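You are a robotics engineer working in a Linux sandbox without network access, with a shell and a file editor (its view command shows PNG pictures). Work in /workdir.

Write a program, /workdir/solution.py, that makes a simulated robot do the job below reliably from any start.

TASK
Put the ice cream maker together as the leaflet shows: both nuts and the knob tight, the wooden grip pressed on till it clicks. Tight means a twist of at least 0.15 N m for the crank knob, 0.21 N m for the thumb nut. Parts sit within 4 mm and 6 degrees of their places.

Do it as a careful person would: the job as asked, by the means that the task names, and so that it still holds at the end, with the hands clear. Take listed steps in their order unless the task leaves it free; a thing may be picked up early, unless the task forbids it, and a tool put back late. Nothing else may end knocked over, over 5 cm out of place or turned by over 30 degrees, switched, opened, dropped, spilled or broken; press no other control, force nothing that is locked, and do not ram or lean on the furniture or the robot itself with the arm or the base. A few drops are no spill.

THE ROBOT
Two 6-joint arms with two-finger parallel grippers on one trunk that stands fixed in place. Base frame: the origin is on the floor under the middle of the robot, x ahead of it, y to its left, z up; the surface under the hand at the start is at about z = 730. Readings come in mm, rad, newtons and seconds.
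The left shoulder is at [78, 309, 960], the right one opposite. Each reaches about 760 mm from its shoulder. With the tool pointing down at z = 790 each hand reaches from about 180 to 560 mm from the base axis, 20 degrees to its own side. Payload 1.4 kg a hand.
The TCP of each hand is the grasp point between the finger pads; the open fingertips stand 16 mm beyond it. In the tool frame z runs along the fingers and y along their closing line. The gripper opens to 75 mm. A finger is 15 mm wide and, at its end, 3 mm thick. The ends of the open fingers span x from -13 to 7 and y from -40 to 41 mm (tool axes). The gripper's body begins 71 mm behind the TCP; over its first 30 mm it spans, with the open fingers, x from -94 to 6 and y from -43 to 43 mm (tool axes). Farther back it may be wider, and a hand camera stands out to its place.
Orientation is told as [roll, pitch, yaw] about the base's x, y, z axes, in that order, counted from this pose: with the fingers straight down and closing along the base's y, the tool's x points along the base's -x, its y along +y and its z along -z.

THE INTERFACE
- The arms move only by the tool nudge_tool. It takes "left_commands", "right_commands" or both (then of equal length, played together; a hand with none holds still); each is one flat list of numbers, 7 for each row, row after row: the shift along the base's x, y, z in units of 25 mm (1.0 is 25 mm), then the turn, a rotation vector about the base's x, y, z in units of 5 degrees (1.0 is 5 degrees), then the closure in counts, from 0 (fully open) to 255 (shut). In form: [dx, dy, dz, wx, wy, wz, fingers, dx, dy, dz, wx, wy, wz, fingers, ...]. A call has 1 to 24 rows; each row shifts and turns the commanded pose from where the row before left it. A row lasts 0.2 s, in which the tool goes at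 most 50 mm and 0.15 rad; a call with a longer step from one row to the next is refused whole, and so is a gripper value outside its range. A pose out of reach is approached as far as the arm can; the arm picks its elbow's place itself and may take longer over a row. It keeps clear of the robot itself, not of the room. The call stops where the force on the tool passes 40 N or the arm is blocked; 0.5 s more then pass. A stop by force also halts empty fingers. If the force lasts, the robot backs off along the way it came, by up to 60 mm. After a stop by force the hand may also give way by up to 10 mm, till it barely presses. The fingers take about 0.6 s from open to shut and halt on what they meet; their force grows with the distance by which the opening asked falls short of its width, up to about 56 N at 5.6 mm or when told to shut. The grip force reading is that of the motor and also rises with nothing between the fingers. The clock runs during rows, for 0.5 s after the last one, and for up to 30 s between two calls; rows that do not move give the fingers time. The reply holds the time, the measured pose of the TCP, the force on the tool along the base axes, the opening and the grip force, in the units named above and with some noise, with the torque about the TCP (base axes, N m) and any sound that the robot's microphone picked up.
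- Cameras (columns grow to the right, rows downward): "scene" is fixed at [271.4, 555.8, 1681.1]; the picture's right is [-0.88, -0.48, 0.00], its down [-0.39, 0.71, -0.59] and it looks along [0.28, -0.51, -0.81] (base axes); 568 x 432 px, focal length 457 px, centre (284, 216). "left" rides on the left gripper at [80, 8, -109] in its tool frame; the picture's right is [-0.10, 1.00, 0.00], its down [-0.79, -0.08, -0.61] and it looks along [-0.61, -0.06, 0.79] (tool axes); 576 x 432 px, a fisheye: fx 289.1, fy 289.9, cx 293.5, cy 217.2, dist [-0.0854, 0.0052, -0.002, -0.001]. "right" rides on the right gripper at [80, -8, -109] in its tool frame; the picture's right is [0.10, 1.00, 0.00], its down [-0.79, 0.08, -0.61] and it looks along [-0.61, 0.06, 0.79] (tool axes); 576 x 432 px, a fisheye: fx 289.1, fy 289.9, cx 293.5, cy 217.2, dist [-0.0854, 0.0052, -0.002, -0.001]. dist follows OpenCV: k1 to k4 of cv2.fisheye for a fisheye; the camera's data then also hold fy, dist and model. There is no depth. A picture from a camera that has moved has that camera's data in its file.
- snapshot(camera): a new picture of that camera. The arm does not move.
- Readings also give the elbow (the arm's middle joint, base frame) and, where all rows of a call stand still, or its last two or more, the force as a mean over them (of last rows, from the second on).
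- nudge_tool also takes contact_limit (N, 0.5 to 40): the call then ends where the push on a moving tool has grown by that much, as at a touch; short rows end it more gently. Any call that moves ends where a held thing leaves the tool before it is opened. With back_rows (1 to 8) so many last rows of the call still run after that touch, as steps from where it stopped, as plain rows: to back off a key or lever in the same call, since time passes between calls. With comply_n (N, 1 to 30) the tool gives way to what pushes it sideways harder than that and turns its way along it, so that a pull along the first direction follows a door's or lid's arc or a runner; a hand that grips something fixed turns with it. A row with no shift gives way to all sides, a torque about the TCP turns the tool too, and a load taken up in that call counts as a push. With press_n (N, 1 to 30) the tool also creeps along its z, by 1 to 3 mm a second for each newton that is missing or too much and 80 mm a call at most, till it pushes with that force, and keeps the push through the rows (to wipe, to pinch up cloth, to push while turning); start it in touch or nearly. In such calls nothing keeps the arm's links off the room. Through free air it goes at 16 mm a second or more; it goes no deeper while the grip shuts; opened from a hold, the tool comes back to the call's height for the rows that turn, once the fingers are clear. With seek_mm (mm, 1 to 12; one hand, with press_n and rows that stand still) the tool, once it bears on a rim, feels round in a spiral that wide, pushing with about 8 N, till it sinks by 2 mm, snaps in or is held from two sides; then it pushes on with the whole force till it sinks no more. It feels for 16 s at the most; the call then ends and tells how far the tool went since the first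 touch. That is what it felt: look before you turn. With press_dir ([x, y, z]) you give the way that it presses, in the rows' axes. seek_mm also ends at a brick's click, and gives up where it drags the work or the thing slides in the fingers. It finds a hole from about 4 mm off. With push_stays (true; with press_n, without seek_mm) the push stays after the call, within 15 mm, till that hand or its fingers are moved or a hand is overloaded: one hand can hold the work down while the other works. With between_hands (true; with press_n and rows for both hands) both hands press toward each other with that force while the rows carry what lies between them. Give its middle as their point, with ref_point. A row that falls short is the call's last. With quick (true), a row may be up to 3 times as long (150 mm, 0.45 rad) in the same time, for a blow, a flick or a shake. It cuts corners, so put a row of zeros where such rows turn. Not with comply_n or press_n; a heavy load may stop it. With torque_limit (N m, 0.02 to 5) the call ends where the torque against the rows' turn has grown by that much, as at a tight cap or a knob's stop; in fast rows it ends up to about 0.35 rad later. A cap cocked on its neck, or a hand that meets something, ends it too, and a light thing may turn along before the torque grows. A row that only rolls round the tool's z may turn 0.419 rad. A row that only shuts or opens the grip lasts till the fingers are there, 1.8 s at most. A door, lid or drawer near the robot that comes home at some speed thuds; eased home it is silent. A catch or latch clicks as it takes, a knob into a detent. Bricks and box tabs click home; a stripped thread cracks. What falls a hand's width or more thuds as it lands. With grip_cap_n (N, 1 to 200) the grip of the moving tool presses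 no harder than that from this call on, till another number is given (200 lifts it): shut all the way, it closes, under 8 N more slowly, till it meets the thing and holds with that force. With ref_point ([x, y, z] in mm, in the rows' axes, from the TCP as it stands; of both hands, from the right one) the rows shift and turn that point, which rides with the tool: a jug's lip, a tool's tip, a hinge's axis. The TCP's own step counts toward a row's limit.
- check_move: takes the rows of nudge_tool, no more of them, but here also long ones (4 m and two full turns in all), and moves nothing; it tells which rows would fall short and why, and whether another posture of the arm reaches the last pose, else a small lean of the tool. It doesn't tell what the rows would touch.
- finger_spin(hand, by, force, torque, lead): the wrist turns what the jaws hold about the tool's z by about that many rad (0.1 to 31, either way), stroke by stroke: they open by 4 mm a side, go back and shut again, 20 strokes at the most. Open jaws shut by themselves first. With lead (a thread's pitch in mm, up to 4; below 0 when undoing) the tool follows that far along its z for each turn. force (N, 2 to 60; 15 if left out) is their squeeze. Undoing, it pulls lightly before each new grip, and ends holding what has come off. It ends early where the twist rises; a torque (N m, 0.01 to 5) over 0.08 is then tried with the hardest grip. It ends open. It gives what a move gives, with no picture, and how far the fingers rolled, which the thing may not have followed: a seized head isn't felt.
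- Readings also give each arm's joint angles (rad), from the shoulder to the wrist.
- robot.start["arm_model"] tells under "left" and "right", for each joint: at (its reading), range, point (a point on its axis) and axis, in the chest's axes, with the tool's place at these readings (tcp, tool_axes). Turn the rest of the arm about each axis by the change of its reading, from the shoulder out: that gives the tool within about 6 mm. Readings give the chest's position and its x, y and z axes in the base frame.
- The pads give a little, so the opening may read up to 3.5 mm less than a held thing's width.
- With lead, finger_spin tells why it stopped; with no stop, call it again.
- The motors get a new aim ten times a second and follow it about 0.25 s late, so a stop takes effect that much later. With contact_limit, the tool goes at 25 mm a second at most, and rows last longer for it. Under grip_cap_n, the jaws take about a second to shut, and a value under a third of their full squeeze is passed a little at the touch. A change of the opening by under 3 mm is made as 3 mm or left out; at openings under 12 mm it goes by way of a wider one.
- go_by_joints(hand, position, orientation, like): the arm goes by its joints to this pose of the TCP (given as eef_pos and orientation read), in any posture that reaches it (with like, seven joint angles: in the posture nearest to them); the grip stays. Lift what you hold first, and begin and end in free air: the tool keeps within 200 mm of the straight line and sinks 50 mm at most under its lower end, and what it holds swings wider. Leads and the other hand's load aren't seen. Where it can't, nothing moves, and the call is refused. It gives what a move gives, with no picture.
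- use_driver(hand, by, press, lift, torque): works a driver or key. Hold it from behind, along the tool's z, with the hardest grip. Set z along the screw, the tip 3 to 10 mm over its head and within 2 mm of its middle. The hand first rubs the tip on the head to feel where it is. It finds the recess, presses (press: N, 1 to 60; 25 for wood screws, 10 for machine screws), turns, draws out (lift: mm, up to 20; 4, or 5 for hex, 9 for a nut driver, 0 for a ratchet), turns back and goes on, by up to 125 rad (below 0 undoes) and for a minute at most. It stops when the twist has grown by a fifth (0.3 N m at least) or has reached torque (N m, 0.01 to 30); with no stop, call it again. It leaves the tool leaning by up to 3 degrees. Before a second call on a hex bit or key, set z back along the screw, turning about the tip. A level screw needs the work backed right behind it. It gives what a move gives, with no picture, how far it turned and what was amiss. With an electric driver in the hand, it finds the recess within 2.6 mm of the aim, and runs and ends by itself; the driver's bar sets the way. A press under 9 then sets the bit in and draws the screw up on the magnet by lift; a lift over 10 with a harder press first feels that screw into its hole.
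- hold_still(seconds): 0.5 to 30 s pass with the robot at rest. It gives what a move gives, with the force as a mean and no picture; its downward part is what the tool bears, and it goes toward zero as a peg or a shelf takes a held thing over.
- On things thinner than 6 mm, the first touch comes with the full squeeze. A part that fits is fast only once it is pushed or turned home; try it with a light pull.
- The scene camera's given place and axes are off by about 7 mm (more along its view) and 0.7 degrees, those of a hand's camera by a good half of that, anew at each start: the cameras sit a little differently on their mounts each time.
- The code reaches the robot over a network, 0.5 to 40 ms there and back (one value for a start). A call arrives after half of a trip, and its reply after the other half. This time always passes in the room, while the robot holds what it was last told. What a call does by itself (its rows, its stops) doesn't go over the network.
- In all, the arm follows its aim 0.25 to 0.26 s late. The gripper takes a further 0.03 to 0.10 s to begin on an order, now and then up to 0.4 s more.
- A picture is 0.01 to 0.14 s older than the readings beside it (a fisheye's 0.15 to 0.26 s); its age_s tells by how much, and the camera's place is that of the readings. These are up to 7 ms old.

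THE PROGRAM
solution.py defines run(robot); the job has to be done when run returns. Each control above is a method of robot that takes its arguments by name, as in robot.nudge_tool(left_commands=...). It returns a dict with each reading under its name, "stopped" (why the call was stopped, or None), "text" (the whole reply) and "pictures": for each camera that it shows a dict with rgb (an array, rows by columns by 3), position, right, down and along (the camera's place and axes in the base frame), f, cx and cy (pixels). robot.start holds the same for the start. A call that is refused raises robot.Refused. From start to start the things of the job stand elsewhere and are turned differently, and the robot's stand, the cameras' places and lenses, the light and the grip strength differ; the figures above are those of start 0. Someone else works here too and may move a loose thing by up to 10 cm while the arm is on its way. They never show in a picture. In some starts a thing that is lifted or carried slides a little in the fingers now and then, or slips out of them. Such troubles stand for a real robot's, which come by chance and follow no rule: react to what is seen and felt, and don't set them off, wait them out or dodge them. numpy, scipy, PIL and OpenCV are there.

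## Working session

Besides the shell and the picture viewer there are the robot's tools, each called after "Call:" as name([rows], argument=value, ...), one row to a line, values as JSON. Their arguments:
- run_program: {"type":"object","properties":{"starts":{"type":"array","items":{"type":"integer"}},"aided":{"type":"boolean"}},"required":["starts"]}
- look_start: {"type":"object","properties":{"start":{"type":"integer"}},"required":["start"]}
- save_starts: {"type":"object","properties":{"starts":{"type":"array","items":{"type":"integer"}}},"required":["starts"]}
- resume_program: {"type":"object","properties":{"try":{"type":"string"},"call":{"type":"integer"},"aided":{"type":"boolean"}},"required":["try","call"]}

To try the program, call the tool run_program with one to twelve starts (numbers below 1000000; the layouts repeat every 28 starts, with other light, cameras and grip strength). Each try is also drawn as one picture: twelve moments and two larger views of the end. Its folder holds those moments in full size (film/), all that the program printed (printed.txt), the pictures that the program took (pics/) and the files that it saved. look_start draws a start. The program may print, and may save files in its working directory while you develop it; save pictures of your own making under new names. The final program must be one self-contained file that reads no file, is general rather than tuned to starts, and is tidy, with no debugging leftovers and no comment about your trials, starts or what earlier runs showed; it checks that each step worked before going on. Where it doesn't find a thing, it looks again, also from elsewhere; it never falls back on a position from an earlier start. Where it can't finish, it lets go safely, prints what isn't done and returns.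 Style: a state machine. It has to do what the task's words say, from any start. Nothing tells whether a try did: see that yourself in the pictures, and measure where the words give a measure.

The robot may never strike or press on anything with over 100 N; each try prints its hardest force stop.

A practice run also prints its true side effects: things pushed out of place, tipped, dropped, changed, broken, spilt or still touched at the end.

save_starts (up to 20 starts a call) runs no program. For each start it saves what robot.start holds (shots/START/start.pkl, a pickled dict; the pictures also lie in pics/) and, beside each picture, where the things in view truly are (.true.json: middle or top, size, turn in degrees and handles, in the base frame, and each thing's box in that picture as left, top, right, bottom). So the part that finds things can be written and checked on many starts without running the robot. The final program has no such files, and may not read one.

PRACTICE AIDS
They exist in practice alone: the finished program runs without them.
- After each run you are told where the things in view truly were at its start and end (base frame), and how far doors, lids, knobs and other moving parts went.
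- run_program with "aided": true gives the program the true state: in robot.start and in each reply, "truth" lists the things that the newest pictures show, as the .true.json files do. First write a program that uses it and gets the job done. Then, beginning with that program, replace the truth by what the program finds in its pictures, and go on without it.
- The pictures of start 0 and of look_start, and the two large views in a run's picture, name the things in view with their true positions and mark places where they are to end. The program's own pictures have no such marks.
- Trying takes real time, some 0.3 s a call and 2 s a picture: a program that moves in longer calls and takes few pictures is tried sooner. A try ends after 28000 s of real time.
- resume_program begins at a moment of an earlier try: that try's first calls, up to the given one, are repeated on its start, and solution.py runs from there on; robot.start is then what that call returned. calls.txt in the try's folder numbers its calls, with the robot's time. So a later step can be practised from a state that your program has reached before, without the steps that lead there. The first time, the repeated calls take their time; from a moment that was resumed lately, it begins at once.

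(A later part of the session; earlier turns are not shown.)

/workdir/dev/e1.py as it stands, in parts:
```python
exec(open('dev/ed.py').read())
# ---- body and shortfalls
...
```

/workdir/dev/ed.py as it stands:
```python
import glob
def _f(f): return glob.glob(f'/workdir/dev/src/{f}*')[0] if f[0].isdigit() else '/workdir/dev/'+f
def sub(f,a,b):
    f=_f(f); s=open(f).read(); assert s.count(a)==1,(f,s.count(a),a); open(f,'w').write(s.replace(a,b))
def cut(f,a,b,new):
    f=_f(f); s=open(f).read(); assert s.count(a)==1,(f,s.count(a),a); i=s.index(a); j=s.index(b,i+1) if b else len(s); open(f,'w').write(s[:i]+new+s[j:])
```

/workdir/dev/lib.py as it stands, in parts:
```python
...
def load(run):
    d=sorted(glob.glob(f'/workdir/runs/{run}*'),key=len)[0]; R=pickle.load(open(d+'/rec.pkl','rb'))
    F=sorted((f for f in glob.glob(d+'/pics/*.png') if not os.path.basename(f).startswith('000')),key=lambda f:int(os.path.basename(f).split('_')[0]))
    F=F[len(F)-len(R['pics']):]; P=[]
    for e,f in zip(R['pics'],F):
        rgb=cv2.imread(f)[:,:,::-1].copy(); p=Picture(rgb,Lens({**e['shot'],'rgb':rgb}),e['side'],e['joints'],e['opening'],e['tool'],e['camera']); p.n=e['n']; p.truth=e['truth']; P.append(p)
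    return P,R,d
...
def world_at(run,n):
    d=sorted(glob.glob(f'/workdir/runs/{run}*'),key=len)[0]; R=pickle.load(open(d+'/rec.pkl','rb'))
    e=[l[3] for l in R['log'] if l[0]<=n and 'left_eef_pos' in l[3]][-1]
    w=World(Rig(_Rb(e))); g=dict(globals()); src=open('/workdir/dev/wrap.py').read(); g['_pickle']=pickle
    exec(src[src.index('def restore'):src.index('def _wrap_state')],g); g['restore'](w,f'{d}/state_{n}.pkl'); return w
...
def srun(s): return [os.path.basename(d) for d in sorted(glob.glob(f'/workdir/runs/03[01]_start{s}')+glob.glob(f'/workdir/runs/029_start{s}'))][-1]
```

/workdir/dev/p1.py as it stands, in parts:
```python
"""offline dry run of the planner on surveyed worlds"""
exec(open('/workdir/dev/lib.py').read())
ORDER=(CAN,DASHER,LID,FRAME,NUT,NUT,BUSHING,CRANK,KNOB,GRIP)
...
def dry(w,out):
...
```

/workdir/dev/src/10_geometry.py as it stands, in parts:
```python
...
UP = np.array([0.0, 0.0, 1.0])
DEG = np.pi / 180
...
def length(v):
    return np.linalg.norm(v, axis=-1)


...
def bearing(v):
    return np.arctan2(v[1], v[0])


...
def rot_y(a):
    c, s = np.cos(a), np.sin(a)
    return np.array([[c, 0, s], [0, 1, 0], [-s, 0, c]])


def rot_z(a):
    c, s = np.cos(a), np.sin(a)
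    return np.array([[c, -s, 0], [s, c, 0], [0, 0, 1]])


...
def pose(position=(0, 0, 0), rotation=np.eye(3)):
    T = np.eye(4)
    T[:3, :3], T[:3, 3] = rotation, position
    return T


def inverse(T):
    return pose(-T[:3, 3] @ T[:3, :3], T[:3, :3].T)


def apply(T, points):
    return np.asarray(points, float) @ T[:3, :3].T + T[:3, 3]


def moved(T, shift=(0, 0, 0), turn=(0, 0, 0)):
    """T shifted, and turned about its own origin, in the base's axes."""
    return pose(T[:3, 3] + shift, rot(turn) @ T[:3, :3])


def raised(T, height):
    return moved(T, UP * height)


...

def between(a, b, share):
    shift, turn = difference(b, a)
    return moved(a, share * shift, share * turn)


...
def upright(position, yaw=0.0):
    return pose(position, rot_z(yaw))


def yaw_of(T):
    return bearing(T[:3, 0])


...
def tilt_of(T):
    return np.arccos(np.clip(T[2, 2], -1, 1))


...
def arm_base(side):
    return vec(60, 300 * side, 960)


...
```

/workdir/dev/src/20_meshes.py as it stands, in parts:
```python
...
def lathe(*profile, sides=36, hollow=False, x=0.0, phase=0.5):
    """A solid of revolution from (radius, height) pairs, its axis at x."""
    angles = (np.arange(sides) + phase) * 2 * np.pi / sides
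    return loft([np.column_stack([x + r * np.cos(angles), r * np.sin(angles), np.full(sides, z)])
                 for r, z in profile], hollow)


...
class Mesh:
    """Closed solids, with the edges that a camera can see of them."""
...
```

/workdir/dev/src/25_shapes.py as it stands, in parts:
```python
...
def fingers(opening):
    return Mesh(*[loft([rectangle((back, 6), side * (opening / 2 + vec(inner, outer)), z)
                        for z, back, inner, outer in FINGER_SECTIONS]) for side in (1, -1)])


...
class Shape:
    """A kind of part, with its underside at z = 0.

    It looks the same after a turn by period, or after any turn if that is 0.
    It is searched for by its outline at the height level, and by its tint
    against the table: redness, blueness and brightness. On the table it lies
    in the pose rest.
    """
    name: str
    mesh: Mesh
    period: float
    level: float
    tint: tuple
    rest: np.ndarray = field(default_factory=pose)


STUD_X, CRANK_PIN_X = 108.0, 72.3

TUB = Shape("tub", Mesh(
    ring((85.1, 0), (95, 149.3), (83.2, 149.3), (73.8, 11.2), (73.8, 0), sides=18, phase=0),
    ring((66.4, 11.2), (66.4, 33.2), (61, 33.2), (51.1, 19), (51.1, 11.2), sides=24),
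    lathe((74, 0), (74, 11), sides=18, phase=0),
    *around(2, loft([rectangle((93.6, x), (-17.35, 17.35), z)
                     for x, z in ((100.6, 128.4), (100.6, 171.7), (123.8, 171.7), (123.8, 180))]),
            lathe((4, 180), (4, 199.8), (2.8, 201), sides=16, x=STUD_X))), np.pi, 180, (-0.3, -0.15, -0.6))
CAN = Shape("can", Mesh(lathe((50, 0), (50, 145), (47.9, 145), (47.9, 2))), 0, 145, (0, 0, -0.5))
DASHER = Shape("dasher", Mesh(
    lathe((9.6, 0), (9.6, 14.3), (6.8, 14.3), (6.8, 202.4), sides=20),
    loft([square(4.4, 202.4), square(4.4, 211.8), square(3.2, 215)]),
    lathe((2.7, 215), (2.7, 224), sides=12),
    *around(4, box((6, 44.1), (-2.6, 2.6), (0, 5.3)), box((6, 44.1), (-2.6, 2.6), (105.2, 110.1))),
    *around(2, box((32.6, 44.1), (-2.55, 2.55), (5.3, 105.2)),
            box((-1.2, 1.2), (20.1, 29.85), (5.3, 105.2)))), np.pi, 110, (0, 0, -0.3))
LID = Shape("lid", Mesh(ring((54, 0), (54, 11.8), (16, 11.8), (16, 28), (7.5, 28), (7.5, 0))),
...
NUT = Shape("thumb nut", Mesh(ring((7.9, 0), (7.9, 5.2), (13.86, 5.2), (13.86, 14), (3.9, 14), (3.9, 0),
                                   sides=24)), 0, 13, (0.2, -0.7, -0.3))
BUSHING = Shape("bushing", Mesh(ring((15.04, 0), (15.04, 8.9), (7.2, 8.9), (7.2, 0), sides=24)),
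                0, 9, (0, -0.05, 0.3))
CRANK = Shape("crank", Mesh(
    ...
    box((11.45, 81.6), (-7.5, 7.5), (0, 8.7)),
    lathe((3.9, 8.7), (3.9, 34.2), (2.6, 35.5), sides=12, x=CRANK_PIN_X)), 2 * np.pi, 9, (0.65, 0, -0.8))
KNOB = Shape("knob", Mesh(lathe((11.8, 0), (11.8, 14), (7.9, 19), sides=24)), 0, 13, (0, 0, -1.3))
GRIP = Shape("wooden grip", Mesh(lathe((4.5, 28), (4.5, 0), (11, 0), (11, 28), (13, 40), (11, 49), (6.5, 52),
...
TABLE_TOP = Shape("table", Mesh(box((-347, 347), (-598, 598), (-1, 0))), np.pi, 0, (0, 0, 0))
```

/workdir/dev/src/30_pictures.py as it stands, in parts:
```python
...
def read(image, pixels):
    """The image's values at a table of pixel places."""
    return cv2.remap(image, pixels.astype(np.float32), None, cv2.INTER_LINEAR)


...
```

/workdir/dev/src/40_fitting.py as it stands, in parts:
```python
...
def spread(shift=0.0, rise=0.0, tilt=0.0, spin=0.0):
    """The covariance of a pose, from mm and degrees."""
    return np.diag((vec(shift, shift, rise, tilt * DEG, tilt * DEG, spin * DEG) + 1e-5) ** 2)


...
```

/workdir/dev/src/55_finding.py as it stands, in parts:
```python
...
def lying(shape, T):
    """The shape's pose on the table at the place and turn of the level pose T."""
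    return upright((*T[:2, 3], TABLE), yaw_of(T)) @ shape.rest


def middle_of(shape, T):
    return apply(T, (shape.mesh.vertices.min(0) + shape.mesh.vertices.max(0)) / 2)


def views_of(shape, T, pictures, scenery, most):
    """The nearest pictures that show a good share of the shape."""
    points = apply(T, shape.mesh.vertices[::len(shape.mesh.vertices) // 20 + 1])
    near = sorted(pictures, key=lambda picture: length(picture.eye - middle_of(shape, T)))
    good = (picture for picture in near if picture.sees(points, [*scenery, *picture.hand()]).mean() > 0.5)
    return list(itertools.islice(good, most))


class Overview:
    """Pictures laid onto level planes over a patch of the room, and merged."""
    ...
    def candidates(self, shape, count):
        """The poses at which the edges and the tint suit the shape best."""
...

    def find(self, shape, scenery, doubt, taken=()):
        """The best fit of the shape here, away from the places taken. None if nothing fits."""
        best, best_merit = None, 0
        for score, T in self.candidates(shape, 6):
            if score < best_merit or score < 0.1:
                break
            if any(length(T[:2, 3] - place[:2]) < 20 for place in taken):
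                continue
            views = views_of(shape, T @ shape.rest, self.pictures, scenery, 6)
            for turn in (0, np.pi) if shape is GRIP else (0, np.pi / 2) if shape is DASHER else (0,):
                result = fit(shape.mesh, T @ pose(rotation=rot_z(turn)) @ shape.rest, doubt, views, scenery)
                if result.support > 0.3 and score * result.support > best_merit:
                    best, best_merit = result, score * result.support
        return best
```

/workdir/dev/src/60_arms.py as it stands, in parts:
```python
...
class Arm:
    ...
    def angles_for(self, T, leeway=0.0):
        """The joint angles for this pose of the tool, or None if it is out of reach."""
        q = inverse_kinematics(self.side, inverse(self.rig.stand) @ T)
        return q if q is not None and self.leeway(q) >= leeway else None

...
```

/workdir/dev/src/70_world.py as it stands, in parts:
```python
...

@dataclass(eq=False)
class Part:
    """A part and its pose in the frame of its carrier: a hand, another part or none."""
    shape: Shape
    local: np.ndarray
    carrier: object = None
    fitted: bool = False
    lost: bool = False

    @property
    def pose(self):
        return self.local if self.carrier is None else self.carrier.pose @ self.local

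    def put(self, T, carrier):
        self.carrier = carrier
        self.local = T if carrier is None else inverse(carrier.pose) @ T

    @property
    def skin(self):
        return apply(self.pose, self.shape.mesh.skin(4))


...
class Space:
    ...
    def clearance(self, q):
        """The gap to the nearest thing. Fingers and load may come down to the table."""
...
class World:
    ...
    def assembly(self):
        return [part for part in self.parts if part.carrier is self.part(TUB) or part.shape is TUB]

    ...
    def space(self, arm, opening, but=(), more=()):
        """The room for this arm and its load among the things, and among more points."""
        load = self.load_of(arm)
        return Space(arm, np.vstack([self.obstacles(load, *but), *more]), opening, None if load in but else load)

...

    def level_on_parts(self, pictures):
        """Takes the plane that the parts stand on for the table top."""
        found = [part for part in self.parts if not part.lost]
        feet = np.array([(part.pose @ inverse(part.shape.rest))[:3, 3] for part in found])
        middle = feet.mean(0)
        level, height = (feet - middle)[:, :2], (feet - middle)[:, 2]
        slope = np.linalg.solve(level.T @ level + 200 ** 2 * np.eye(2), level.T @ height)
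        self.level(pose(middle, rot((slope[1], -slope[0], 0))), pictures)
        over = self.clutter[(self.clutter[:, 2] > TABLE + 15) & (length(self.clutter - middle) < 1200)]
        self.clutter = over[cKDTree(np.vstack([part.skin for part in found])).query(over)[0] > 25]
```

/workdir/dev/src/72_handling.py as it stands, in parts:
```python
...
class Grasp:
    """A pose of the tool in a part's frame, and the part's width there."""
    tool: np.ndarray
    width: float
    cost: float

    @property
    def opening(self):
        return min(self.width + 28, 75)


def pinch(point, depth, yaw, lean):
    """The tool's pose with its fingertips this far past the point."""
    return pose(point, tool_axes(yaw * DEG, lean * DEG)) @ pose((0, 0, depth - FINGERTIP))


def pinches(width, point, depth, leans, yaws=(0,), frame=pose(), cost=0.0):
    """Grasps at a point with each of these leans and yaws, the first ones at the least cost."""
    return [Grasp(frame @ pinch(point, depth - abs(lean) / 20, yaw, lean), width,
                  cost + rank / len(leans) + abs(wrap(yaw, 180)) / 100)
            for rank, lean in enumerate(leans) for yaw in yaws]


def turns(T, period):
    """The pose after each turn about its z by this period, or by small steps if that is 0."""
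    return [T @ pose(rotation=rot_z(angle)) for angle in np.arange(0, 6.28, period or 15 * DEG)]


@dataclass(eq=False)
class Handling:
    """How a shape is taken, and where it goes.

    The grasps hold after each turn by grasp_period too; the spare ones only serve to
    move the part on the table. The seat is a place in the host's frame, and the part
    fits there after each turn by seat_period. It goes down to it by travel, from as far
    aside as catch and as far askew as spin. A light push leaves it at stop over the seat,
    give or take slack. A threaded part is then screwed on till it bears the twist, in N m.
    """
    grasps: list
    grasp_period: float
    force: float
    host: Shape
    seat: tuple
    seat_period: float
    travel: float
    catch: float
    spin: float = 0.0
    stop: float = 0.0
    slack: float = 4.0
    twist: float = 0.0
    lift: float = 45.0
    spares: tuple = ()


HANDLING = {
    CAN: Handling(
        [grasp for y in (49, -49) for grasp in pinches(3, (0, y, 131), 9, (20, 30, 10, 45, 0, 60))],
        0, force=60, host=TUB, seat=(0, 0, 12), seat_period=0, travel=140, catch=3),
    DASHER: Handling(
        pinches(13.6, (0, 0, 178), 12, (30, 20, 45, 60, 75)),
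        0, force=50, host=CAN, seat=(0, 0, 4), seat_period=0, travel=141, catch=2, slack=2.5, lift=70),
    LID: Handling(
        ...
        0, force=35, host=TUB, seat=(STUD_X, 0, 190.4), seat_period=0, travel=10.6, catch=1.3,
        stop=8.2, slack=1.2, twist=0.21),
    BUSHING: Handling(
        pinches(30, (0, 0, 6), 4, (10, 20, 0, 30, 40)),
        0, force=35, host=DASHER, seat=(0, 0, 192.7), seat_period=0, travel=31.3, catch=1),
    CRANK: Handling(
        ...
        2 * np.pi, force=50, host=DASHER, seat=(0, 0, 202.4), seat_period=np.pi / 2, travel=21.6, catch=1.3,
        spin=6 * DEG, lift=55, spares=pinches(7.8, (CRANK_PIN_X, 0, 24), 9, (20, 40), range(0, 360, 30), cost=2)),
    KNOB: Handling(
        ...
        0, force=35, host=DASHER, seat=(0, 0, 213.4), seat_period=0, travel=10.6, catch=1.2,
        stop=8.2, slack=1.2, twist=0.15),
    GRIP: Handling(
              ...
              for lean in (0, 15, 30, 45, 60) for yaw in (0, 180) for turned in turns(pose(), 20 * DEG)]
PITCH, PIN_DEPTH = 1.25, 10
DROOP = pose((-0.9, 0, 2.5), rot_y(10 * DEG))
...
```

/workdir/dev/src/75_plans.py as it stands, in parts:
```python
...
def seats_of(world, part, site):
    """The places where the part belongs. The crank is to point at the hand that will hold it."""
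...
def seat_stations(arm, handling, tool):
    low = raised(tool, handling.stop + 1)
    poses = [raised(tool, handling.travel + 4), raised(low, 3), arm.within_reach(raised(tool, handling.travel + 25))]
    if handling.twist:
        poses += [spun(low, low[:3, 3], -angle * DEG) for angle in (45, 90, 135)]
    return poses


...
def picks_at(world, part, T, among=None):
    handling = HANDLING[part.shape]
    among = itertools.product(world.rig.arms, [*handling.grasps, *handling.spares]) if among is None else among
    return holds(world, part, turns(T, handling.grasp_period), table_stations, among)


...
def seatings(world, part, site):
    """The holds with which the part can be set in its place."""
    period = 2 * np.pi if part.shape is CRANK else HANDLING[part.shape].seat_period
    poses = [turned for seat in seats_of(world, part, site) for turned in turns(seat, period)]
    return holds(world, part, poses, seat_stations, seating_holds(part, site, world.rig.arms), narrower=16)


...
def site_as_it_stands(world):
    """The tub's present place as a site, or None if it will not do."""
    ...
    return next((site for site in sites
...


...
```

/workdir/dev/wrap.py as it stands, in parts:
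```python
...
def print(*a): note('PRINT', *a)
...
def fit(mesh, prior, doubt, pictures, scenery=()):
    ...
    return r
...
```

```bash
cd /workdir && grep -h "PRINT" runs/03[2-7]*/notes.txt | sed 's/\[[0-9]* [0-9]*s\] //' | cut -c1-110 | sort | uniq -c | sort -rn | head -40; for r in 037_start1 037_start10 037_start22; do echo $r; grep -n -B4 -A3 "left the\|leaves\|slid" runs/$r/notes.txt | cut -c1-190 | head -24; done
```

```text
      6 PRINT Setback: no way is found to go on.
      5 PRINT Setback: the thumb nut does not get tight.
      5 PRINT Setback: the left arm was stopped: stopped in row 6 (left hand): the held thing left the tool; the comma
      5 PRINT Setback: the knob is not seen in its place.
      4 PRINT Setback: the wooden grip has not clicked.
      4 PRINT Setback: the left arm was stopped: stopped in row 7 (left hand): the held thing left the tool; the comma
      4 PRINT Setback: the fingers have not closed on the top frame.
      4 PRINT Setback: the fingers have not closed on the thumb nut.
      4 PRINT Setback: the crank's pin is out of reach.
      3 PRINT Setback: the left arm was stopped: stopped in row 10 (left hand): the held thing left the tool; the comm
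      3 PRINT Setback: the dasher is not seen in the fingers.
      2 PRINT Setback: the tub is not where it was.
      2 PRINT Setback: the left arm was stopped: stopped in row 5 (left hand): the held thing left the tool; the comma
      2 PRINT Setback: the knob is not seen in the fingers.
      2 PRINT Not done: thumb nut, bushing, crank, knob, wooden grip
      1 PRINT lost tub no true ([395.0, 280.0, 831.0], 0)
      1 PRINT lost top frame [535. 129. 731.] true ([541.0, 124.0, 744.0], 0)
      1 PRINT lost top frame [ 499. -309.  729.] true ([505.0, -291.0, 744.0], 0)
      1 PRINT lost top frame [ 493. -228.  731.] true ([497.0, -233.0, 744.0], 0)
      1 PRINT lost top frame [ 433. -334.  728.] true ([439.0, -318.0, 744.0], 0)
      1 PRINT lost thumb nut no true ([399.0, 301.0, 928.0], 0) ([353.0, 90.0, 929.0], 0)
      1 PRINT lost thumb nut [563. 340. 725.] true
      1 PRINT lost lid [482. 566. 730.] true ([490.0, 560.0, 744.0], 0)
      1 PRINT lost lid [451. 491. 728.] true ([458.0, 486.0, 744.0], 0)
      1 PRINT lost lid [445. 347. 728.] true ([448.0, 350.0, 744.0], 0)
      1 PRINT lost knob no true ([400.0, 355.0, 829.0], 86)
      1 PRINT lost knob [452. 344. 729.] true ([447.0, 472.0, 828.0], 86)
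      1 PRINT lost can [356. 615. 727.] true ([353.0, 622.0, 802.0], 0) ([300.0, 462.0, 744.0], 0)
      1 PRINT Setback: the tub is not found.
      1 PRINT Setback: the top frame is not where it was.
      1 PRINT Setback: the thumb nut is not seen in the fingers.
      1 PRINT Setback: the thumb nut is not found.
      1 PRINT Setback: the thumb nut has not taken the thread.
      1 PRINT Setback: the thumb nut does not go home.
      1 PRINT Setback: the right arm was stopped: stopped in row 8 (right hand): the held thing left the tool; the com
      1 PRINT Setback: the right arm was stopped: stopped in row 6 (right hand): the held thing left the tool; the com
      1 PRINT Setback: the lid is not where it was.
      1 PRINT Setback: the left arm was stopped: stopped in row 9 (left hand): the arm was blocked; the commanded pose
      1 PRINT Setback: the left arm was stopped: stopped in row 8 (left hand): the held thing left the tool; the comma
      1 PRINT Setback: the left arm was stopped: stopped in row 6 (left hand): the force on the tool passed its limit 
037_start1
138-[410 649s]   see thumb nut 0.68/100 [-1.   0.5  2.2] [-0. -0. -0.] 
139-[420 664s]   see thumb nut 0.72/99 [-0.5  0.4  0.7] [-0.1  0.1  0.1] 
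140-[421 665s] PUT_DOWN
141-[422 668s]   at put_down:2246 put_down:1856 travel:1713 swing:940 send:924
142:[422 668s] PRINT Setback: the left arm was stopped: stopped in row 6 (left hand): the held thing left the tool; the commanded pose is now the measured one.
143-[422 668s] RECOVER
144-[428 677s] PLAN
145-[428 677s] SEARCH
037_start10
19-[119 170s] PLAN
20-[119 170s] FETCH can left lean 20 [394. 584.] -> [360. 187.]
21-[122 177s]   see can 0.73/485 [-0.6  0.8 -0.6] [ 0.3 -0.3 -0. ] 
22-[126 183s]   at fetch:2242 take:1831 rise:1751 glide:956 send:924
23:[126 183s] PRINT Setback: the left arm was stopped: stopped in row 6 (left hand): the held thing left the tool; the commanded pose is now the measured one.
24-[126 183s] RECOVER
25-[132 191s] PLAN
26-[132 191s] SEARCH
037_start22
51-[235 320s]    truth dasher [-0.3  1.  16. ] yaw 30.00 tilt 0
52-[235 320s] FETCH lid left lean 40 [452. 473.] -> [373. 215.]
53-[238 325s]   see lid 0.72/455 [ 1.1  0.5 -0.1] [-0.1 -0.1 -0. ] 
54-[242 332s]   at fetch:2242 take:1831 rise:1751 glide:956 send:924
55:[242 332s] PRINT Setback: the left arm was stopped: stopped in row 6 (left hand): the held thing left the tool; the commanded pose is now the measured one.
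56-[242 332s] RECOVER
57-[248 340s] PLAN
58-[248 340s] SEARCH
--
187-[684 1066s]   roll -7 at -5 h 0.8 twist 0.14 Tz 0.19 [-1.4  1.6 -0.5] w 26.50
188-[685 1067s]   roll -10 at -8 h 0.8 twist 0.04 Tz 0.09 [-0.8  1.7 -0.5] w 26.30
189-[687 1071s]   roll -61 at -60 h 0.8 twist 0.02 Tz 0.07 [ 2.9 -4.9 -0.4] w 26.50
190-[688 1074s]   at screw:2266 run_down:2089 _logged_roll:2372 roll:2046 send:924
191:[688 1074s] PRINT Setback: the left arm was stopped: stopped in row 8 (left hand): the held thing left the tool; the commanded pose is now the measured one.
192-[688 1074s] RECOVER
193-[694 1082s] PLAN
194-[694 1082s] SCREW
```

```bash
cd /workdir && cp -r dev/src /tmp/src_before_fall && cat v/p1.txt | cut -c1-200; python3 - <<'E'
exec(open('dev/ed.py').read())
# ---- shapes
sub('25','''    against the table: redness, blueness and brightness. On the table it lies
    in the pose rest.
    """''','''    against the table: redness, blueness and brightness. On the table it lies
    in the pose rest, or after a fall at one of the pairs of tilt and roll in falls.
    """''')
sub('25','''    rest: np.ndarray = field(default_factory=pose)

''','''    rest: np.ndarray = field(default_factory=pose)
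    falls: tuple = ()

    @cached_property
    def middle(self):
        return (self.mesh.vertices.min(0) + self.mesh.vertices.max(0)) / 2

    @cached_property
    def stances(self):
        """The shape in each of the ways that it can lie, the usual one first."""
        return [self, *[self.turned(rot_y(tilt * DEG) @ rot_z(roll * DEG)) for tilt, roll in self.falls]]

    def turned(self, rotation):
        """The shape as it touches the table when so turned."""
        level = -((self.mesh.vertices - self.middle) @ rotation[2]).min()
        return replace(self, rest=pose(level * UP, rotation) @ pose(-self.middle), level=level,
                       period=self.period if rotation[2, 2] < -0.99 else 2 * np.pi)

''')
sub('25','''CAN = Shape("can", Mesh(lathe((50, 0), (50, 145), (47.9, 145), (47.9, 2))), 0, 145, (0, 0, -0.5))''',
'''CAN = Shape("can", Mesh(lathe((50, 0), (50, 145), (47.9, 145), (47.9, 2))), 0, 145, (0, 0, -0.5), falls=[(90, 0)])''')
sub('25','''(5.3, 105.2)))), np.pi, 110, (0, 0, -0.3))''','''(5.3, 105.2)))), np.pi, 110, (0, 0, -0.3),
    falls=[(90, 45), (90, -45)])''')
sub('25','''sides=24)), 0, 13, (0.2, -0.7, -0.3))''','''sides=24)), 0, 13, (0.2, -0.7, -0.3), falls=[(90, 0), (179.9, 0)])''')
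sub('25','''0, 9, (0, -0.05, 0.3))''','''0, 9, (0, -0.05, 0.3), falls=[(90, 0)])''')
sub('25','''2 * np.pi, 9, (0.65, 0, -0.8))''','''2 * np.pi, 9, (0.65, 0, -0.8),
    falls=[(90, 86.8), (90, -86.8)])''')
sub('25','''sides=24)), 0, 13, (0, 0, -1.3))''','''sides=24)), 0, 13, (0, 0, -1.3),
             falls=[(90, 0), (128, 0), (179.9, 0)])''')
# turns goes to geometry
cut('72','def turns(T, period):','@dataclass(eq=False)\nclass Handling','')
sub('10','def between(a, b, share):','''def turns(T, period):
    """The pose after each turn about its z by this period, or by small steps if that is 0."""
    return [T @ pose(rotation=rot_z(angle)) for angle in np.arange(0, 6.28, period or 15 * DEG)]


def between(a, b, share):''')
# ---- finding
cut('55','def middle_of(shape, T):','def views_of','''def stance_of(shape, T):
    """The one of the shape's stances that is nearest to the pose T."""
    ups = np.array(turns(T, shape.period))[:, 2, :3]
    return max(shape.stances, key=lambda stance: (ups @ stance.rest[2, :3]).max())


def settled(shape, T):
    """The pose in which the shape comes to lie on the table from the pose T."""
    stance = stance_of(shape, T)
    rest = lying(stance, upright((0, 0, 0), bearing(T[:3, 2 if tilt_of(stance.rest) > 0 else 0])))
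    return moved(rest, (apply(T, shape.middle) - apply(rest, shape.middle)) * (1, 1, 0))


''')
sub('55','middle_of(shape, T)))','apply(T, shape.middle)))')
cut('55','    def find(self, shape, scenery, doubt, taken=()):',None,'''    def find(self, stances, scenery, taken):
        """The pose in one of these stances that fits best here, away from the places taken, or None."""
        best, best_merit = None, 0
        for shape in stances:
            for score, T in self.candidates(shape, 6):
                if score < best_merit or score < 0.1:
                    break
                if any(length(T[:2, 3] - place[:2]) < 20 for place in taken):
                    continue
                views = views_of(shape, T @ shape.rest, self.pictures, scenery, 6)
                for turned in turns(T, np.pi if shape.rest[2, 2] < 0.5 else np.pi / 2)[:1 + (shape.level > 0 and shape.twofold)]:
                    result = fit(shape.mesh, turned @ shape.rest, spread(2.5, 2.5, 0.3, 4), views, scenery)
                    if result.support > 0.3 and score * result.support > best_merit:
                        best, best_merit = result.pose, score * result.support
        return best
''')
sub('55','''                for turned in turns(T, np.pi if shape.rest[2, 2] < 0.5 else np.pi / 2)[:1 + (shape.level > 0 and shape.twofold)]:
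                    result = fit(shape.mesh, turned @ shape.rest, spread(2.5, 2.5, 0.3, 4), views, scenery)
''','''                lies = abs(shape.rest[2, 2]) < 0.9
                for turn in (0, np.pi) if lies else (0, np.pi / 2) if shape is DASHER else (0,):
                    guess = T @ pose(rotation=rot_z(turn)) @ shape.rest
                    result = fit(shape.mesh, guess, spread(2.5, 2.5, 0.3, 4), views, scenery)
''')
E
grep -n "find_parts\|middle_of\|\.lost\|lying(" dev/src/*.py | cut -c1-160
```

```text
0 4s l[389 277] (can l20) (lid l20) (tub l60) l20 l75 l40 (rame r40) l20 l0 (nut r30) l0 l10 l30 (knob r0) l0 r87
1 2s l[387 229] l20 l60 l40 l40 (nut l30) l0 l0 l40 l20 (knob r0) l0 r87
2 5s l[393 229] (can l20) (lid l30) (tub l4) l20 l30 l40 (rame r20) l40 (nut r0) l0 l0 l20 (rank r30) l0 l0 r87
3 6s l[367 257] (can l20) (lid l20) (rank r10) (tub l30) l20 l45 l40 (rame r40) l20 (nut r30) l0 l0 l10 l10 l0 (grip r20) r87
4 5s l[325 159] (can l20) (sher l30) (lid l20) (tub l4) l20 l30 l40 r30 (nut r0) l0 (nut r0) l0 r30 r40 FAIL knob
5 5s l[393 229] (can l20) (sher l30) (tub l4) l20 l30 l40 (rame r0) l0 (nut r0) l0 (nut r0) l0 l10 l20 l0 r77
6 4s l[343 150] (can l20) (knob l0) (tub l4) l20 l30 l40 l20 (nut r0) l0 l0 r30 r40 l0 r77
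7 4s l[361 166] (can l20) (hing l10) (tub l16) l20 l30 l40 r40 l0 (nut r0) l0 l10 r40 (knob r0) l0 r87
8 6s l[351 145] (can l20) (lid l20) (tub l4) l20 l30 l40 r30 (nut r0) l0 (nut r0) l0 l10 (rank r10) r40 l0 r77
9 6s l[324 244] (can r20) (rame r20) (hing l10) (rank l10) (tub l16) l20 l30 l40 l20 (nut r0) l0 (nut r0) l0 l10 l10 l0 r77
10 5s l[383 231] (can l20) (tub l4) l20 l30 l40 l40 (nut r10) l0 (nut r30) l0 l10 l0 (knob r0) l0 (grip r10) r77
11 5s l[361 191] (can l20) (tub l30) l20 l30 l40 (rame r20) r40 (nut r20) l0 l0 r40 r40 (knob r0) l0 l77
12 5s l[379 184] (can l20) (lid l20) (rank l10) (tub l45) l20 l30 l40 r40 l0 (nut r0) l0 r40 l10 (knob r0) l0 r87
13 5s l[360 140] (can l20) (nut l0) (tub l15) l20 l30 l40 r30 l0 (nut r40) l0 l20 r40 (knob r30) l0 r77
14 6s r[ 360 -140] (nut r0) (nut r0) (hing r30) (rank l40) (grip r0) (tub r4) r60 l75 l40 r20 r0 r0 r20 l30 FAIL knob
15 5s l[397 253] (can l20) (knob l0) (tub l4) l20 l30 l40 l40 (nut r0) l0 l0 l30 l20 l0 (grip r30) r87
16 6s l[351 145] (can l20) (sher l30) (lid l20) (hing l40) (tub l30) l20 l30 l40 r30 (nut l30) l0 l0 l0 (rank r0) r40 (knob r0) l0 r87
17 5s l[324 244] (can l20) (sher l30) (lid l20) (nut l0) (tub l45) l20 l30 l40 l20 (nut r0) l0 l0 l40 (rank r40) l0 l0 r97
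18 5s l[343 150] (nut l0) (rank l10) (tub l16) l20 l45 l40 r30 l0 (nut r0) l0 l10 l10 (knob r20) l0 r87
19 3s l[399 276] (can l20) (lid l20) (tub l4) l20 l30 l40 (rame r30) l20 FAIL thumb nut
20 4s l[325 159] (can l20) (lid l20) (tub l4) l20 l30 l40 r30 (nut r0) l0 (nut l30) l0 r30 r40 l0 r87
21 5s l[360 140] (can l20) (hing l40) (tub l4) l20 l30 l40 r30 (nut r0) l0 (nut r0) l0 l10 r30 (knob r0) l0 r47
22 6s l[377 209] (sher l30) (tub l45) l20 l30 l40 (rame r40) l20 (nut r0) l0 (nut r0) l0 l30 l10 l0 l62
23 5s l[377 255] (can r20) (sher l30) (tub l15) l20 l30 l40 (rame r20) l20 (nut r0) l0 l0 l30 l10 l0 r87
24 5s l[360 140] (can l20) (lid l20) (tub l4) l20 l30 l40 r30 (nut r0) l0 (nut r0) l0 l20 (rank r20) r40 l0 r62
25 3s l[334 178] (can l20) (lid l20) (tub l15) l20 l30 l40 r40 l0 l0 r40 r40 l0 r87
26 5s l[360 140] (can l20) (tub l30) l20 l30 l40 r30 (nut r20) l0 l0 r30 r30 (knob r0) l0 r87
27 5s l[387 206] (can l21) (tub l30) l20 l60 l40 (rame r40) l20 (nut r20) l0 l0 l30 (rank l40) l10 (knob r10) l0 r62
dev/src/55_finding.py:5:def lying(shape, T):
dev/src/55_finding.py:19:    rest = lying(stance, upright((0, 0, 0), bearing(T[:3, 2 if tilt_of(stance.rest) > 0 else 0])))
dev/src/70_world.py:164:        return [(part.shape.mesh, part.pose) for part in self.parts if part not in but and not part.lost]
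dev/src/70_world.py:214:    def find_parts(self, pictures):
dev/src/70_world.py:217:            if part.carrier is None and not part.lost:
dev/src/70_world.py:220:                part.lost = len(views) > 2 and fit(part.shape.mesh, part.pose, spread(3, 2, 0.3, 3), views, scenery).support < 0.25
dev/src/70_world.py:226:            result = part.lost and overview.find(part.shape, self.scenery(), spread(2.5, 2.5, 0.3, 4), taken)
dev/src/70_world.py:229:                part.lost = False
dev/src/70_world.py:233:        found = [part for part in self.parts if not part.lost]
dev/src/75_plans.py:109:    spots = np.array([lying(shape, upright((x, y, 0), yaw))
dev/src/78_seeing.py:32:        part.lost = True
dev/src/78_seeing.py:53:        tub.lost = True
dev/src/80_skills.py:115:        part.put(lying(part.shape, part.pose), None)
dev/src/80_skills.py:116:        part.lost = True
dev/src/80_skills.py:166:    spot = lying(part.shape, spot @ inverse(part.shape.rest))
dev/src/80_skills.py:174:    part.put(lying(part.shape, part.pose @ inverse(part.shape.rest)), None)
dev/src/80_skills.py:388:            self.part.lost = True
dev/src/90_job.py:50:        world.parts = [Part(shape, lying(shape, world.table), lost=True) for shape in (TUB, *ORDER)]
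dev/src/90_job.py:51:        world.find_parts(pictures)
dev/src/90_job.py:56:        self.world.find_parts(sweep(self.world))
dev/src/90_job.py:58:            if part.lost:
dev/src/90_job.py:70:        if any(part.lost for part in world.parts):
dev/src/90_job.py:146:        part.lost = not seen
```

```bash
cd /workdir && python3 - <<'E'
exec(open('dev/ed.py').read())
# ---- world
sub('70','''    """A part and its pose in the frame of its carrier: a hand, another part or none."""
    shape: Shape
    local: np.ndarray
    carrier: object = None
    fitted: bool = False
    lost: bool = False
''','''    """A part and its pose in the frame of its carrier: a hand, another part or none.

    It is unsure till a close look has shown which way up it lies. Its false_finds
    are places at which such a look has not shown it.
    """
    shape: Shape
    local: np.ndarray
    carrier: object = None
    fitted: bool = False
    lost: bool = False
    unsure: bool = False
    false_finds: list = field(default_factory=list)
''')
sub('70','''    @property
    def skin(self):
        return apply(self.pose, self.shape.mesh.skin(4))
''','''    @property
    def skin(self):
        return apply(self.pose, self.shape.mesh.skin(4))

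    @property
    def middle(self):
        return apply(self.pose, self.shape.middle)

    @property
    def stance(self):
        return stance_of(self.shape, self.pose)

    @property
    def has_fallen(self):
        return self.stance is not self.shape
''')
sub('70','''        return [(part.shape.mesh, part.pose) for part in self.parts if part not in but and not part.lost]
''','''        gone = [*but, *(self.assembly() if self.part(TUB).lost else [])]
        return [(part.shape.mesh, part.pose) for part in self.parts if part not in gone and not part.lost]
''')
cut('70','    def find_parts(self, pictures):','    def level_on_parts','''    def miss_parts(self, pictures):
        """Notes which things on the table are no longer where they were."""
        for part in self.parts:
            if part.carrier is None and not part.lost:
                scenery = self.scenery(part)
                views = views_of(part.shape, part.pose, pictures, scenery, 6)
                result = fit(part.shape.mesh, part.pose, spread(3, 2, 0.3, 3), views, scenery)
                part.lost = len(views) > 2 and result.support < 0.25

    def find_parts(self, pictures, after_fall=False):
        """Seeks the lost parts on the table."""
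        corners = apply(self.table, TABLE_TOP.mesh.vertices)[:, :2]
        overview = Overview(pictures, self.scenery(), np.maximum(corners.min(0), (100, -750)),
                            np.minimum(corners.max(0), (950, 850)))
        for part in filter(lambda part: part.lost, self.parts):
            shape, taken = part.shape, [T[:3, 3] for _, T in self.scenery()] + part.false_finds
            T = overview.find(shape.stances if after_fall else [shape], self.scenery(), taken)
            if T is not None and shape is TUB:
                T = max(turns(T, TUB.period), key=lambda T: T[:3, 0] @ part.pose[:3, 0])
            if T is not None:
                part.put(T, None)
                part.lost, part.unsure = False, after_fall and bool(shape.falls)

''')
# ---- handling
sub('72','''    give or take slack. A threaded part is then screwed on till it bears the twist, in N m.
''','''    give or take slack. A threaded part is then screwed on till it bears the twist, in N m.
    A fallen part is taken across its waist, a width and a point, and tipped up by tipping.
''')
sub('72','''    spares: tuple = ()

''','''    spares: tuple = ()
    waist: tuple = None
    tipping: float = 75 * DEG

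''')
sub('72','seat_period=0, travel=140, catch=3),','seat_period=0, travel=140, catch=3, tipping=90 * DEG),')
sub('72','travel=141, catch=2, slack=2.5, lift=70),','travel=141, catch=2, slack=2.5, lift=70,\n        waist=(13.6, (0, 0, 150)), tipping=90 * DEG),')
sub('72','stop=8.2, slack=1.2, twist=0.21),','stop=8.2, slack=1.2, twist=0.21, waist=(27.7, (0, 0, 9.6))),')
sub('72','travel=31.3, catch=1),','travel=31.3, catch=1,\n        waist=(30, (0, 0, 4.5))),')
sub('72','''        spin=6 * DEG, lift=55, spares=pinches(7.8, (CRANK_PIN_X, 0, 24), 9, (20, 40), range(0, 360, 30), cost=2)),''',
'''        spin=6 * DEG, lift=55, waist=(7.8, (CRANK_PIN_X, 0, 26)),
        spares=pinches(7.8, (CRANK_PIN_X, 0, 24), 9, (20, 40), range(0, 360, 30), cost=2)),''')
sub('72','stop=8.2, slack=1.2, twist=0.15),','stop=8.2, slack=1.2, twist=0.15, waist=(23.6, (0, 0, 7.5))),')
open('dev/src/72_handling.py','a').write('''

def lowest_of_fingers(tool, opening):
    return apply(tool, fingers(round(opening)).vertices)[:, 2].min()


@lru_cache(None)
def grasps_across(shape, stance, leans):
    """Grasps across a fallen part, as deep as the table lets them be. The pairs of yaw and lean are from its top."""
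    if HANDLING[shape].waist is None:
        return [grasp for grasp in HANDLING[shape].grasps if leans is TIPPING_LEANS]
    width, point = HANDLING[shape].waist
    tools = [pinch(apply(stance.rest, point), 12 if shape is DASHER else 5, *lean) for lean in leans]
    return [Grasp(inverse(stance.rest) @ raised(tool, max(0, 2 - lowest_of_fingers(tool, width))), width, 0)
            for tool in tools]
''')
sub('72','''PITCH, PIN_DEPTH''','''TIPPING_LEANS, PLAIN_LEANS = ((0, -35), (180, 40)), ((0, 0), (180, 0), (0, 25), (180, 20))
PITCH, PIN_DEPTH''')
E
cat > dev/p2.py <<'E'
exec(open('/workdir/dev/lib.py').read())
src=open('/workdir/dev/p1.py').read(); exec(src[src.index('ORDER='):src.index('ims=[]')])
for s,shape in ((4,KNOB),(14,KNOB),(19,NUT)):
    w=world_at(srun(s),65); out=[]
    try: dry(w,out)
    except Setback as e: pass
    site=site_as_it_stands(w); p=[p for p in w.parts if p.shape is shape and not p.fitted][0]
    print(s,site.arm.name,site.pose[:2,3],yaw_of(site.pose)/DEG,p.pose[:3,3],'picks',[(a.name,round(c,1)) for (a,g),(c,t) in picks_at(w,p,p.pose).items()],'seats',len(seatings(w,p,site)))
    h=HANDLING[shape]; sp=w.space(site.arm,h.grasps[0].opening-16,but=[p])
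    for seat in seats_of(w,p,site):
      print(' seat',seat[:3,3],length(seat[:2,3]-arm_base(site.arm.side)[:2]))
      for T in turns(seat,0)[::2]:
        st=seat_stations(site.arm,h,T@h.grasps[0].tool); Q=[site.arm.angles_for(t,2*DEG) for t in st]
        if sum(q is not None for q in Q)>2: print('  ',round(yaw_of(T)/DEG),[None if q is None else round(sp.clearance(q)) for q in Q])
E
python3 dev/p2.py
```

```text
4 left [324.88 159.16] 62.00000082970771 [ 198.42 -264.88  730.5 ] picks [] seats 1
 seat [324.88 159.16 959.4 ] 300.0000047997661
   107 [None, None, None, 8, 9, 8]
   137 [None, None, None, 8, 8, 8]
   -133 [13, 10, 27, None, None, 8]
   -103 [13, 10, 27, 8, None, None]
   -73 [13, 12, 27, 8, None, None]
   -43 [13, 10, 27, 8, 8, None]
   -13 [13, 10, 27, 8, 8, 8]
   17 [13, 12, 27, 8, 9, 8]
   47 [13, 10, 27, 8, 8, 8]
   77 [13, 10, 27, 8, 8, 8]
14 right [ 360.2  -140.38] 117.99999986155993 [162.03 -76.43 730.2 ] picks [] seats 1
 seat [ 360.2  -140.38  959.4 ] 340.0000012591651
   118 [13, 12, 27, 8, 9, 8]
   148 [13, 10, 27, 8, 8, 8]
   178 [None, None, None, 8, 8, 8]
   -92 [13, 10, 27, None, None, 8]
   -62 [13, 12, 27, None, None, None]
   -32 [13, 10, 27, 8, None, None]
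   -2 [13, 10, 27, 8, 8, None]
   28 [13, 12, 27, 8, 9, None]
   58 [13, 10, 27, 8, 8, 8]
   88 [13, 10, 27, 8, 8, 8]
19 left [399.17 276.28] 85.99999999305798 [220.34 197.31 729.99] picks [] seats 1
 seat [406.71 384.02 920.4 ] 356.7408006281438
   86 [14, 12, 30, 9, 9, 9]
   116 [14, 12, 30, 9, 9, 9]
   146 [None, None, None, 9, 9, 9]
   176 [None, None, None, 9, 9, 9]
   -94 [14, 12, 30, None, None, 9]
   -64 [14, 12, 30, 9, None, None]
   -34 [14, 12, 30, 9, None, None]
   -4 [14, 12, 30, 9, 9, None]
   26 [14, 12, 30, 9, 9, 9]
   56 [14, 12, 30, 9, 9, 9]
 seat [391.64 168.55 920.4 ] 356.7408006032011
   -94 [14, 12, 30, 9, None, None]
   -64 [14, 12, 30, 9, None, None]
   -34 [14, 12, 30, 9, 9, None]
   -4 [14, 12, 30, 9, 9, 9]
   26 [14, 12, 30, 9, 9, 9]
   56 [14, 12, 30, 9, 9, 9]
   86 [14, 12, 30, 9, 9, 9]
   116 [None, None, None, 9, 9, 9]
   -124 [14, 12, 30, None, None, None]
```

```bash
cd /workdir && cat dev/x_body.py | cut -c1-220; python3 - <<'E'
import pickle,numpy as np
b=pickle.load(open('dev/body.pkl','rb')); print(type(b),len(b)); print(b[:3] if isinstance(b,(list,tuple,np.ndarray)) else list(b.items())[:3])
E
ls runs/038_start5; ls shots/14/pics
```

```text
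def run(robot):
    rig = Rig(robot); out = []; rng = np.random.default_rng(1)
    for k in range(420):
        arm = rig.arms[k % 2]; s = arm.side
        y = s * rng.uniform(-230, 640); z = rng.choice([745, 760, 790, 850, 930, 1000, 1080]); lean = rng.choice([0, 0, 20, 40, 70]) * DEG; roll = rng.uniform(-100, 100) * DEG
        Ts = []
        for x in np.arange(340, -20, -15):
            az = bearing(vec(x, y, 0) - arm_base(s)); T = pose((x, y, z), tool_axes(az, lean) @ rot_z(roll)); q = arm.angles_for(T, 2 * DEG)
            if q is None:
                if Ts: break
                continue
            Ts.append(q)
        if len(Ts) < 4: continue
        Ts = Ts[:22]
        try: r = robot.check_move(**{arm.name + '_commands': arm.rows([(arm.aim + Ts[0]) / 2 - vec(0, 0.2, 0, 0, 0, 0), *Ts])})
        except robot.Refused as e: out.append((s, Ts, 'REF ' + str(e))); continue
        out.append((s, Ts, r['text']))
    _pickle.dump(out, open('body.pkl', 'wb')); _bi.print(len(out), out[0][2][:300], out[5][2][:300])
<class 'list'> 247
[(-1, [array([-0.78614188,  0.91069522,  1.40322739,  0.82767005,  1.57079633,
       -0.24175405]), array([-0.8129795 ,  0.87479956,  1.47283452,  0.79395857,  1.57079633,
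       -0.24115486]), array([-0.8412291 ,  0.84147381,  1.53715726,  0.76296159,  1.57079633,
       -0.24054711]), array([-0.87095437,  0.81044668,  1.5967632 ,  0.73438278,  1.57079633,
       -0.2399332 ]), array([-0.90221508,  0.78152693,  1.65205945,  0.70800627,  1.57079633,
       -0.23931603]), array([-0.9350649 ,  0.75458108,  1.70333837,  0.68367321,  1.57079633,
       -0.23869906]), array([-0.96954902,  0.72951899,  1.75080726,  0.6612664 ,  1.57079633,
       -0.23808636]), array([-1.00570128,  0.706284  ,  1.79460879,  0.64069986,  1.57079633,
       -0.23748262]), array([-1.04354105,  0.6848458 ,  1.83483547,  0.62191138,  1.57079633,
       -0.23689317]), array([-1.08306986,  0.665195  ,  1.8715406 ,  0.60485705,  1.57079633,
       -0.23632393]), array([-1.12426794,  0.64733879,  1.90474683,  0.58950703,  1.57079633,
       -0.23578134]), array([-1.16709096,  0.63129714,  1.93445325,  0.57584226,  1.57079633,
       -0.23527229]), array([-1.21146705,  0.61709932,  1.96064157,  0.56385176,  1.57079633,
       -0.2348039 ]), array([-1.25729455,  0.60478065,  1.98328159,  0.55353041,  1.57079633,
       -0.23438338]), array([-1.30444087,  0.59437932,  2.00233619,  0.54487715,  1.57079633,
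       -0.23401772]), array([-1.35274249,  0.58593329,  2.01776599,  0.53789337,  1.57079633,
       -0.23371345]), array([-1.40200673,  0.57947748,  2.0295334 ,  0.53258178,  1.57079633,
       -0.23347634]), array([-1.45201506,  0.57504111,  2.03760626,  0.52894528,  1.57079633,
       -0.23331106]), array([-1.5025281 ,  0.57264562,  2.04196069,  0.52698635,  1.57079633,
       -0.23322102]), array([-1.55329213,  0.57230301,  2.04258319,  0.52670646,  1.57079633,
       -0.2332081 ]), array([-1.60404646,  0.57401505,  2.03947179,  0.52810581,  1.57079633,
       -0.23327257]), array([-1.65453148,  0.57777307,  2.03263623,  0.53118335,  1.57079633,
       -0.23341307])], 22, 0), (1, [array([-0.57293449,  0.46262855,  2.23586141,  0.09412568,  1.57883733,
       -0.15101989]), array([-0.59783943,  0.43039698,  2.29150325,  0.0707226 ,  1.57915624,
       -0.1501434 ]), array([-0.62469256,  0.39880699,  2.34513232,  0.04869145,  1.57949463,
       -0.14921335]), array([-0.65368596,  0.36783402,  2.39675323,  0.02805226,  1.57985325,
       -0.14822769]), array([-0.68502838,  0.33746985,  2.44634273,  0.00883657,  1.58023256,
       -0.14718512]), array([-0.71894439,  0.30772474,  2.49385006, -0.00891505,  1.58063264,
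       -0.14608541]), array([-0.75567207,  0.27863064,  2.53919689, -0.02515618,  1.581053  ,
       -0.14492992]), array([-0.79545885,  0.25024559,  2.58227709, -0.03983867,  1.58149235,
       -0.14372219])], 4, 6.0), (-1, [array([1.25177824, 0.74000386, 0.49604454, 1.20745274, 1.56258529,
       0.12335937]), array([1.27882975, 0.69267809, 0.58165571, 1.16916811, 1.56250683,
       0.12326586]), array([1.30632011, 0.65723174, 0.6438639 , 1.14240698, 1.56243423,
       0.12317932]), array([1.33421741, 0.6289623 , 0.69234817, 1.12219281, 1.56236799,
       0.12310037]), array([1.36248622, 0.6059344 , 0.73112188, 1.1064476 , 1.56230861,
       0.1230296 ]), array([1.39108785, 0.58714057, 0.76229538, 1.09406846, 1.56225655,
       0.12296755]), array([1.41998051, 0.57198952, 0.78712242, 1.08439293, 1.56221222,
       0.12291471]), array([1.44911964, 0.56011031, 0.80640002, 1.07699491, 1.56217599,
       0.12287152]), array([1.47845825, 0.5512628 , 0.82065109, 1.07159163, 1.56214816,
       0.12283835]), array([1.50794739, 0.545292  , 0.8302173 , 1.06799642, 1.56212897,
       0.12281548]), array([1.53753656, 0.54210331, 0.83530925, 1.06609327, 1.56211858,
       0.1228031 ]), array([1.56717424, 0.54164924, 0.83603338, 1.06582322, 1.5621171 ,
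       0.12280133]), array([1.59680844, 0.5439232 , 0.83240453, 1.06717803, 1.56212452,
       0.12281018]), array([1.62638722, 0.54895865, 0.8243476 , 1.07019935, 1.56214079,
       0.12282957]), array([1.65585924, 0.55683339, 0.81168888, 1.07498307, 1.56216576,
       0.12285934]), array([1.68517431, 0.56768024, 0.79413456, 1.08169019, 1.56219923,
       0.12289922])], 16, 0)]
body.pkl
calls.txt
film
film.png
pics
printed.txt
solution.py
000_left.json
000_left.png
000_left.true.json
000_right.json
000_right.png
000_right.true.json
000_scene.json
000_scene.png
000_scene.true.json
```

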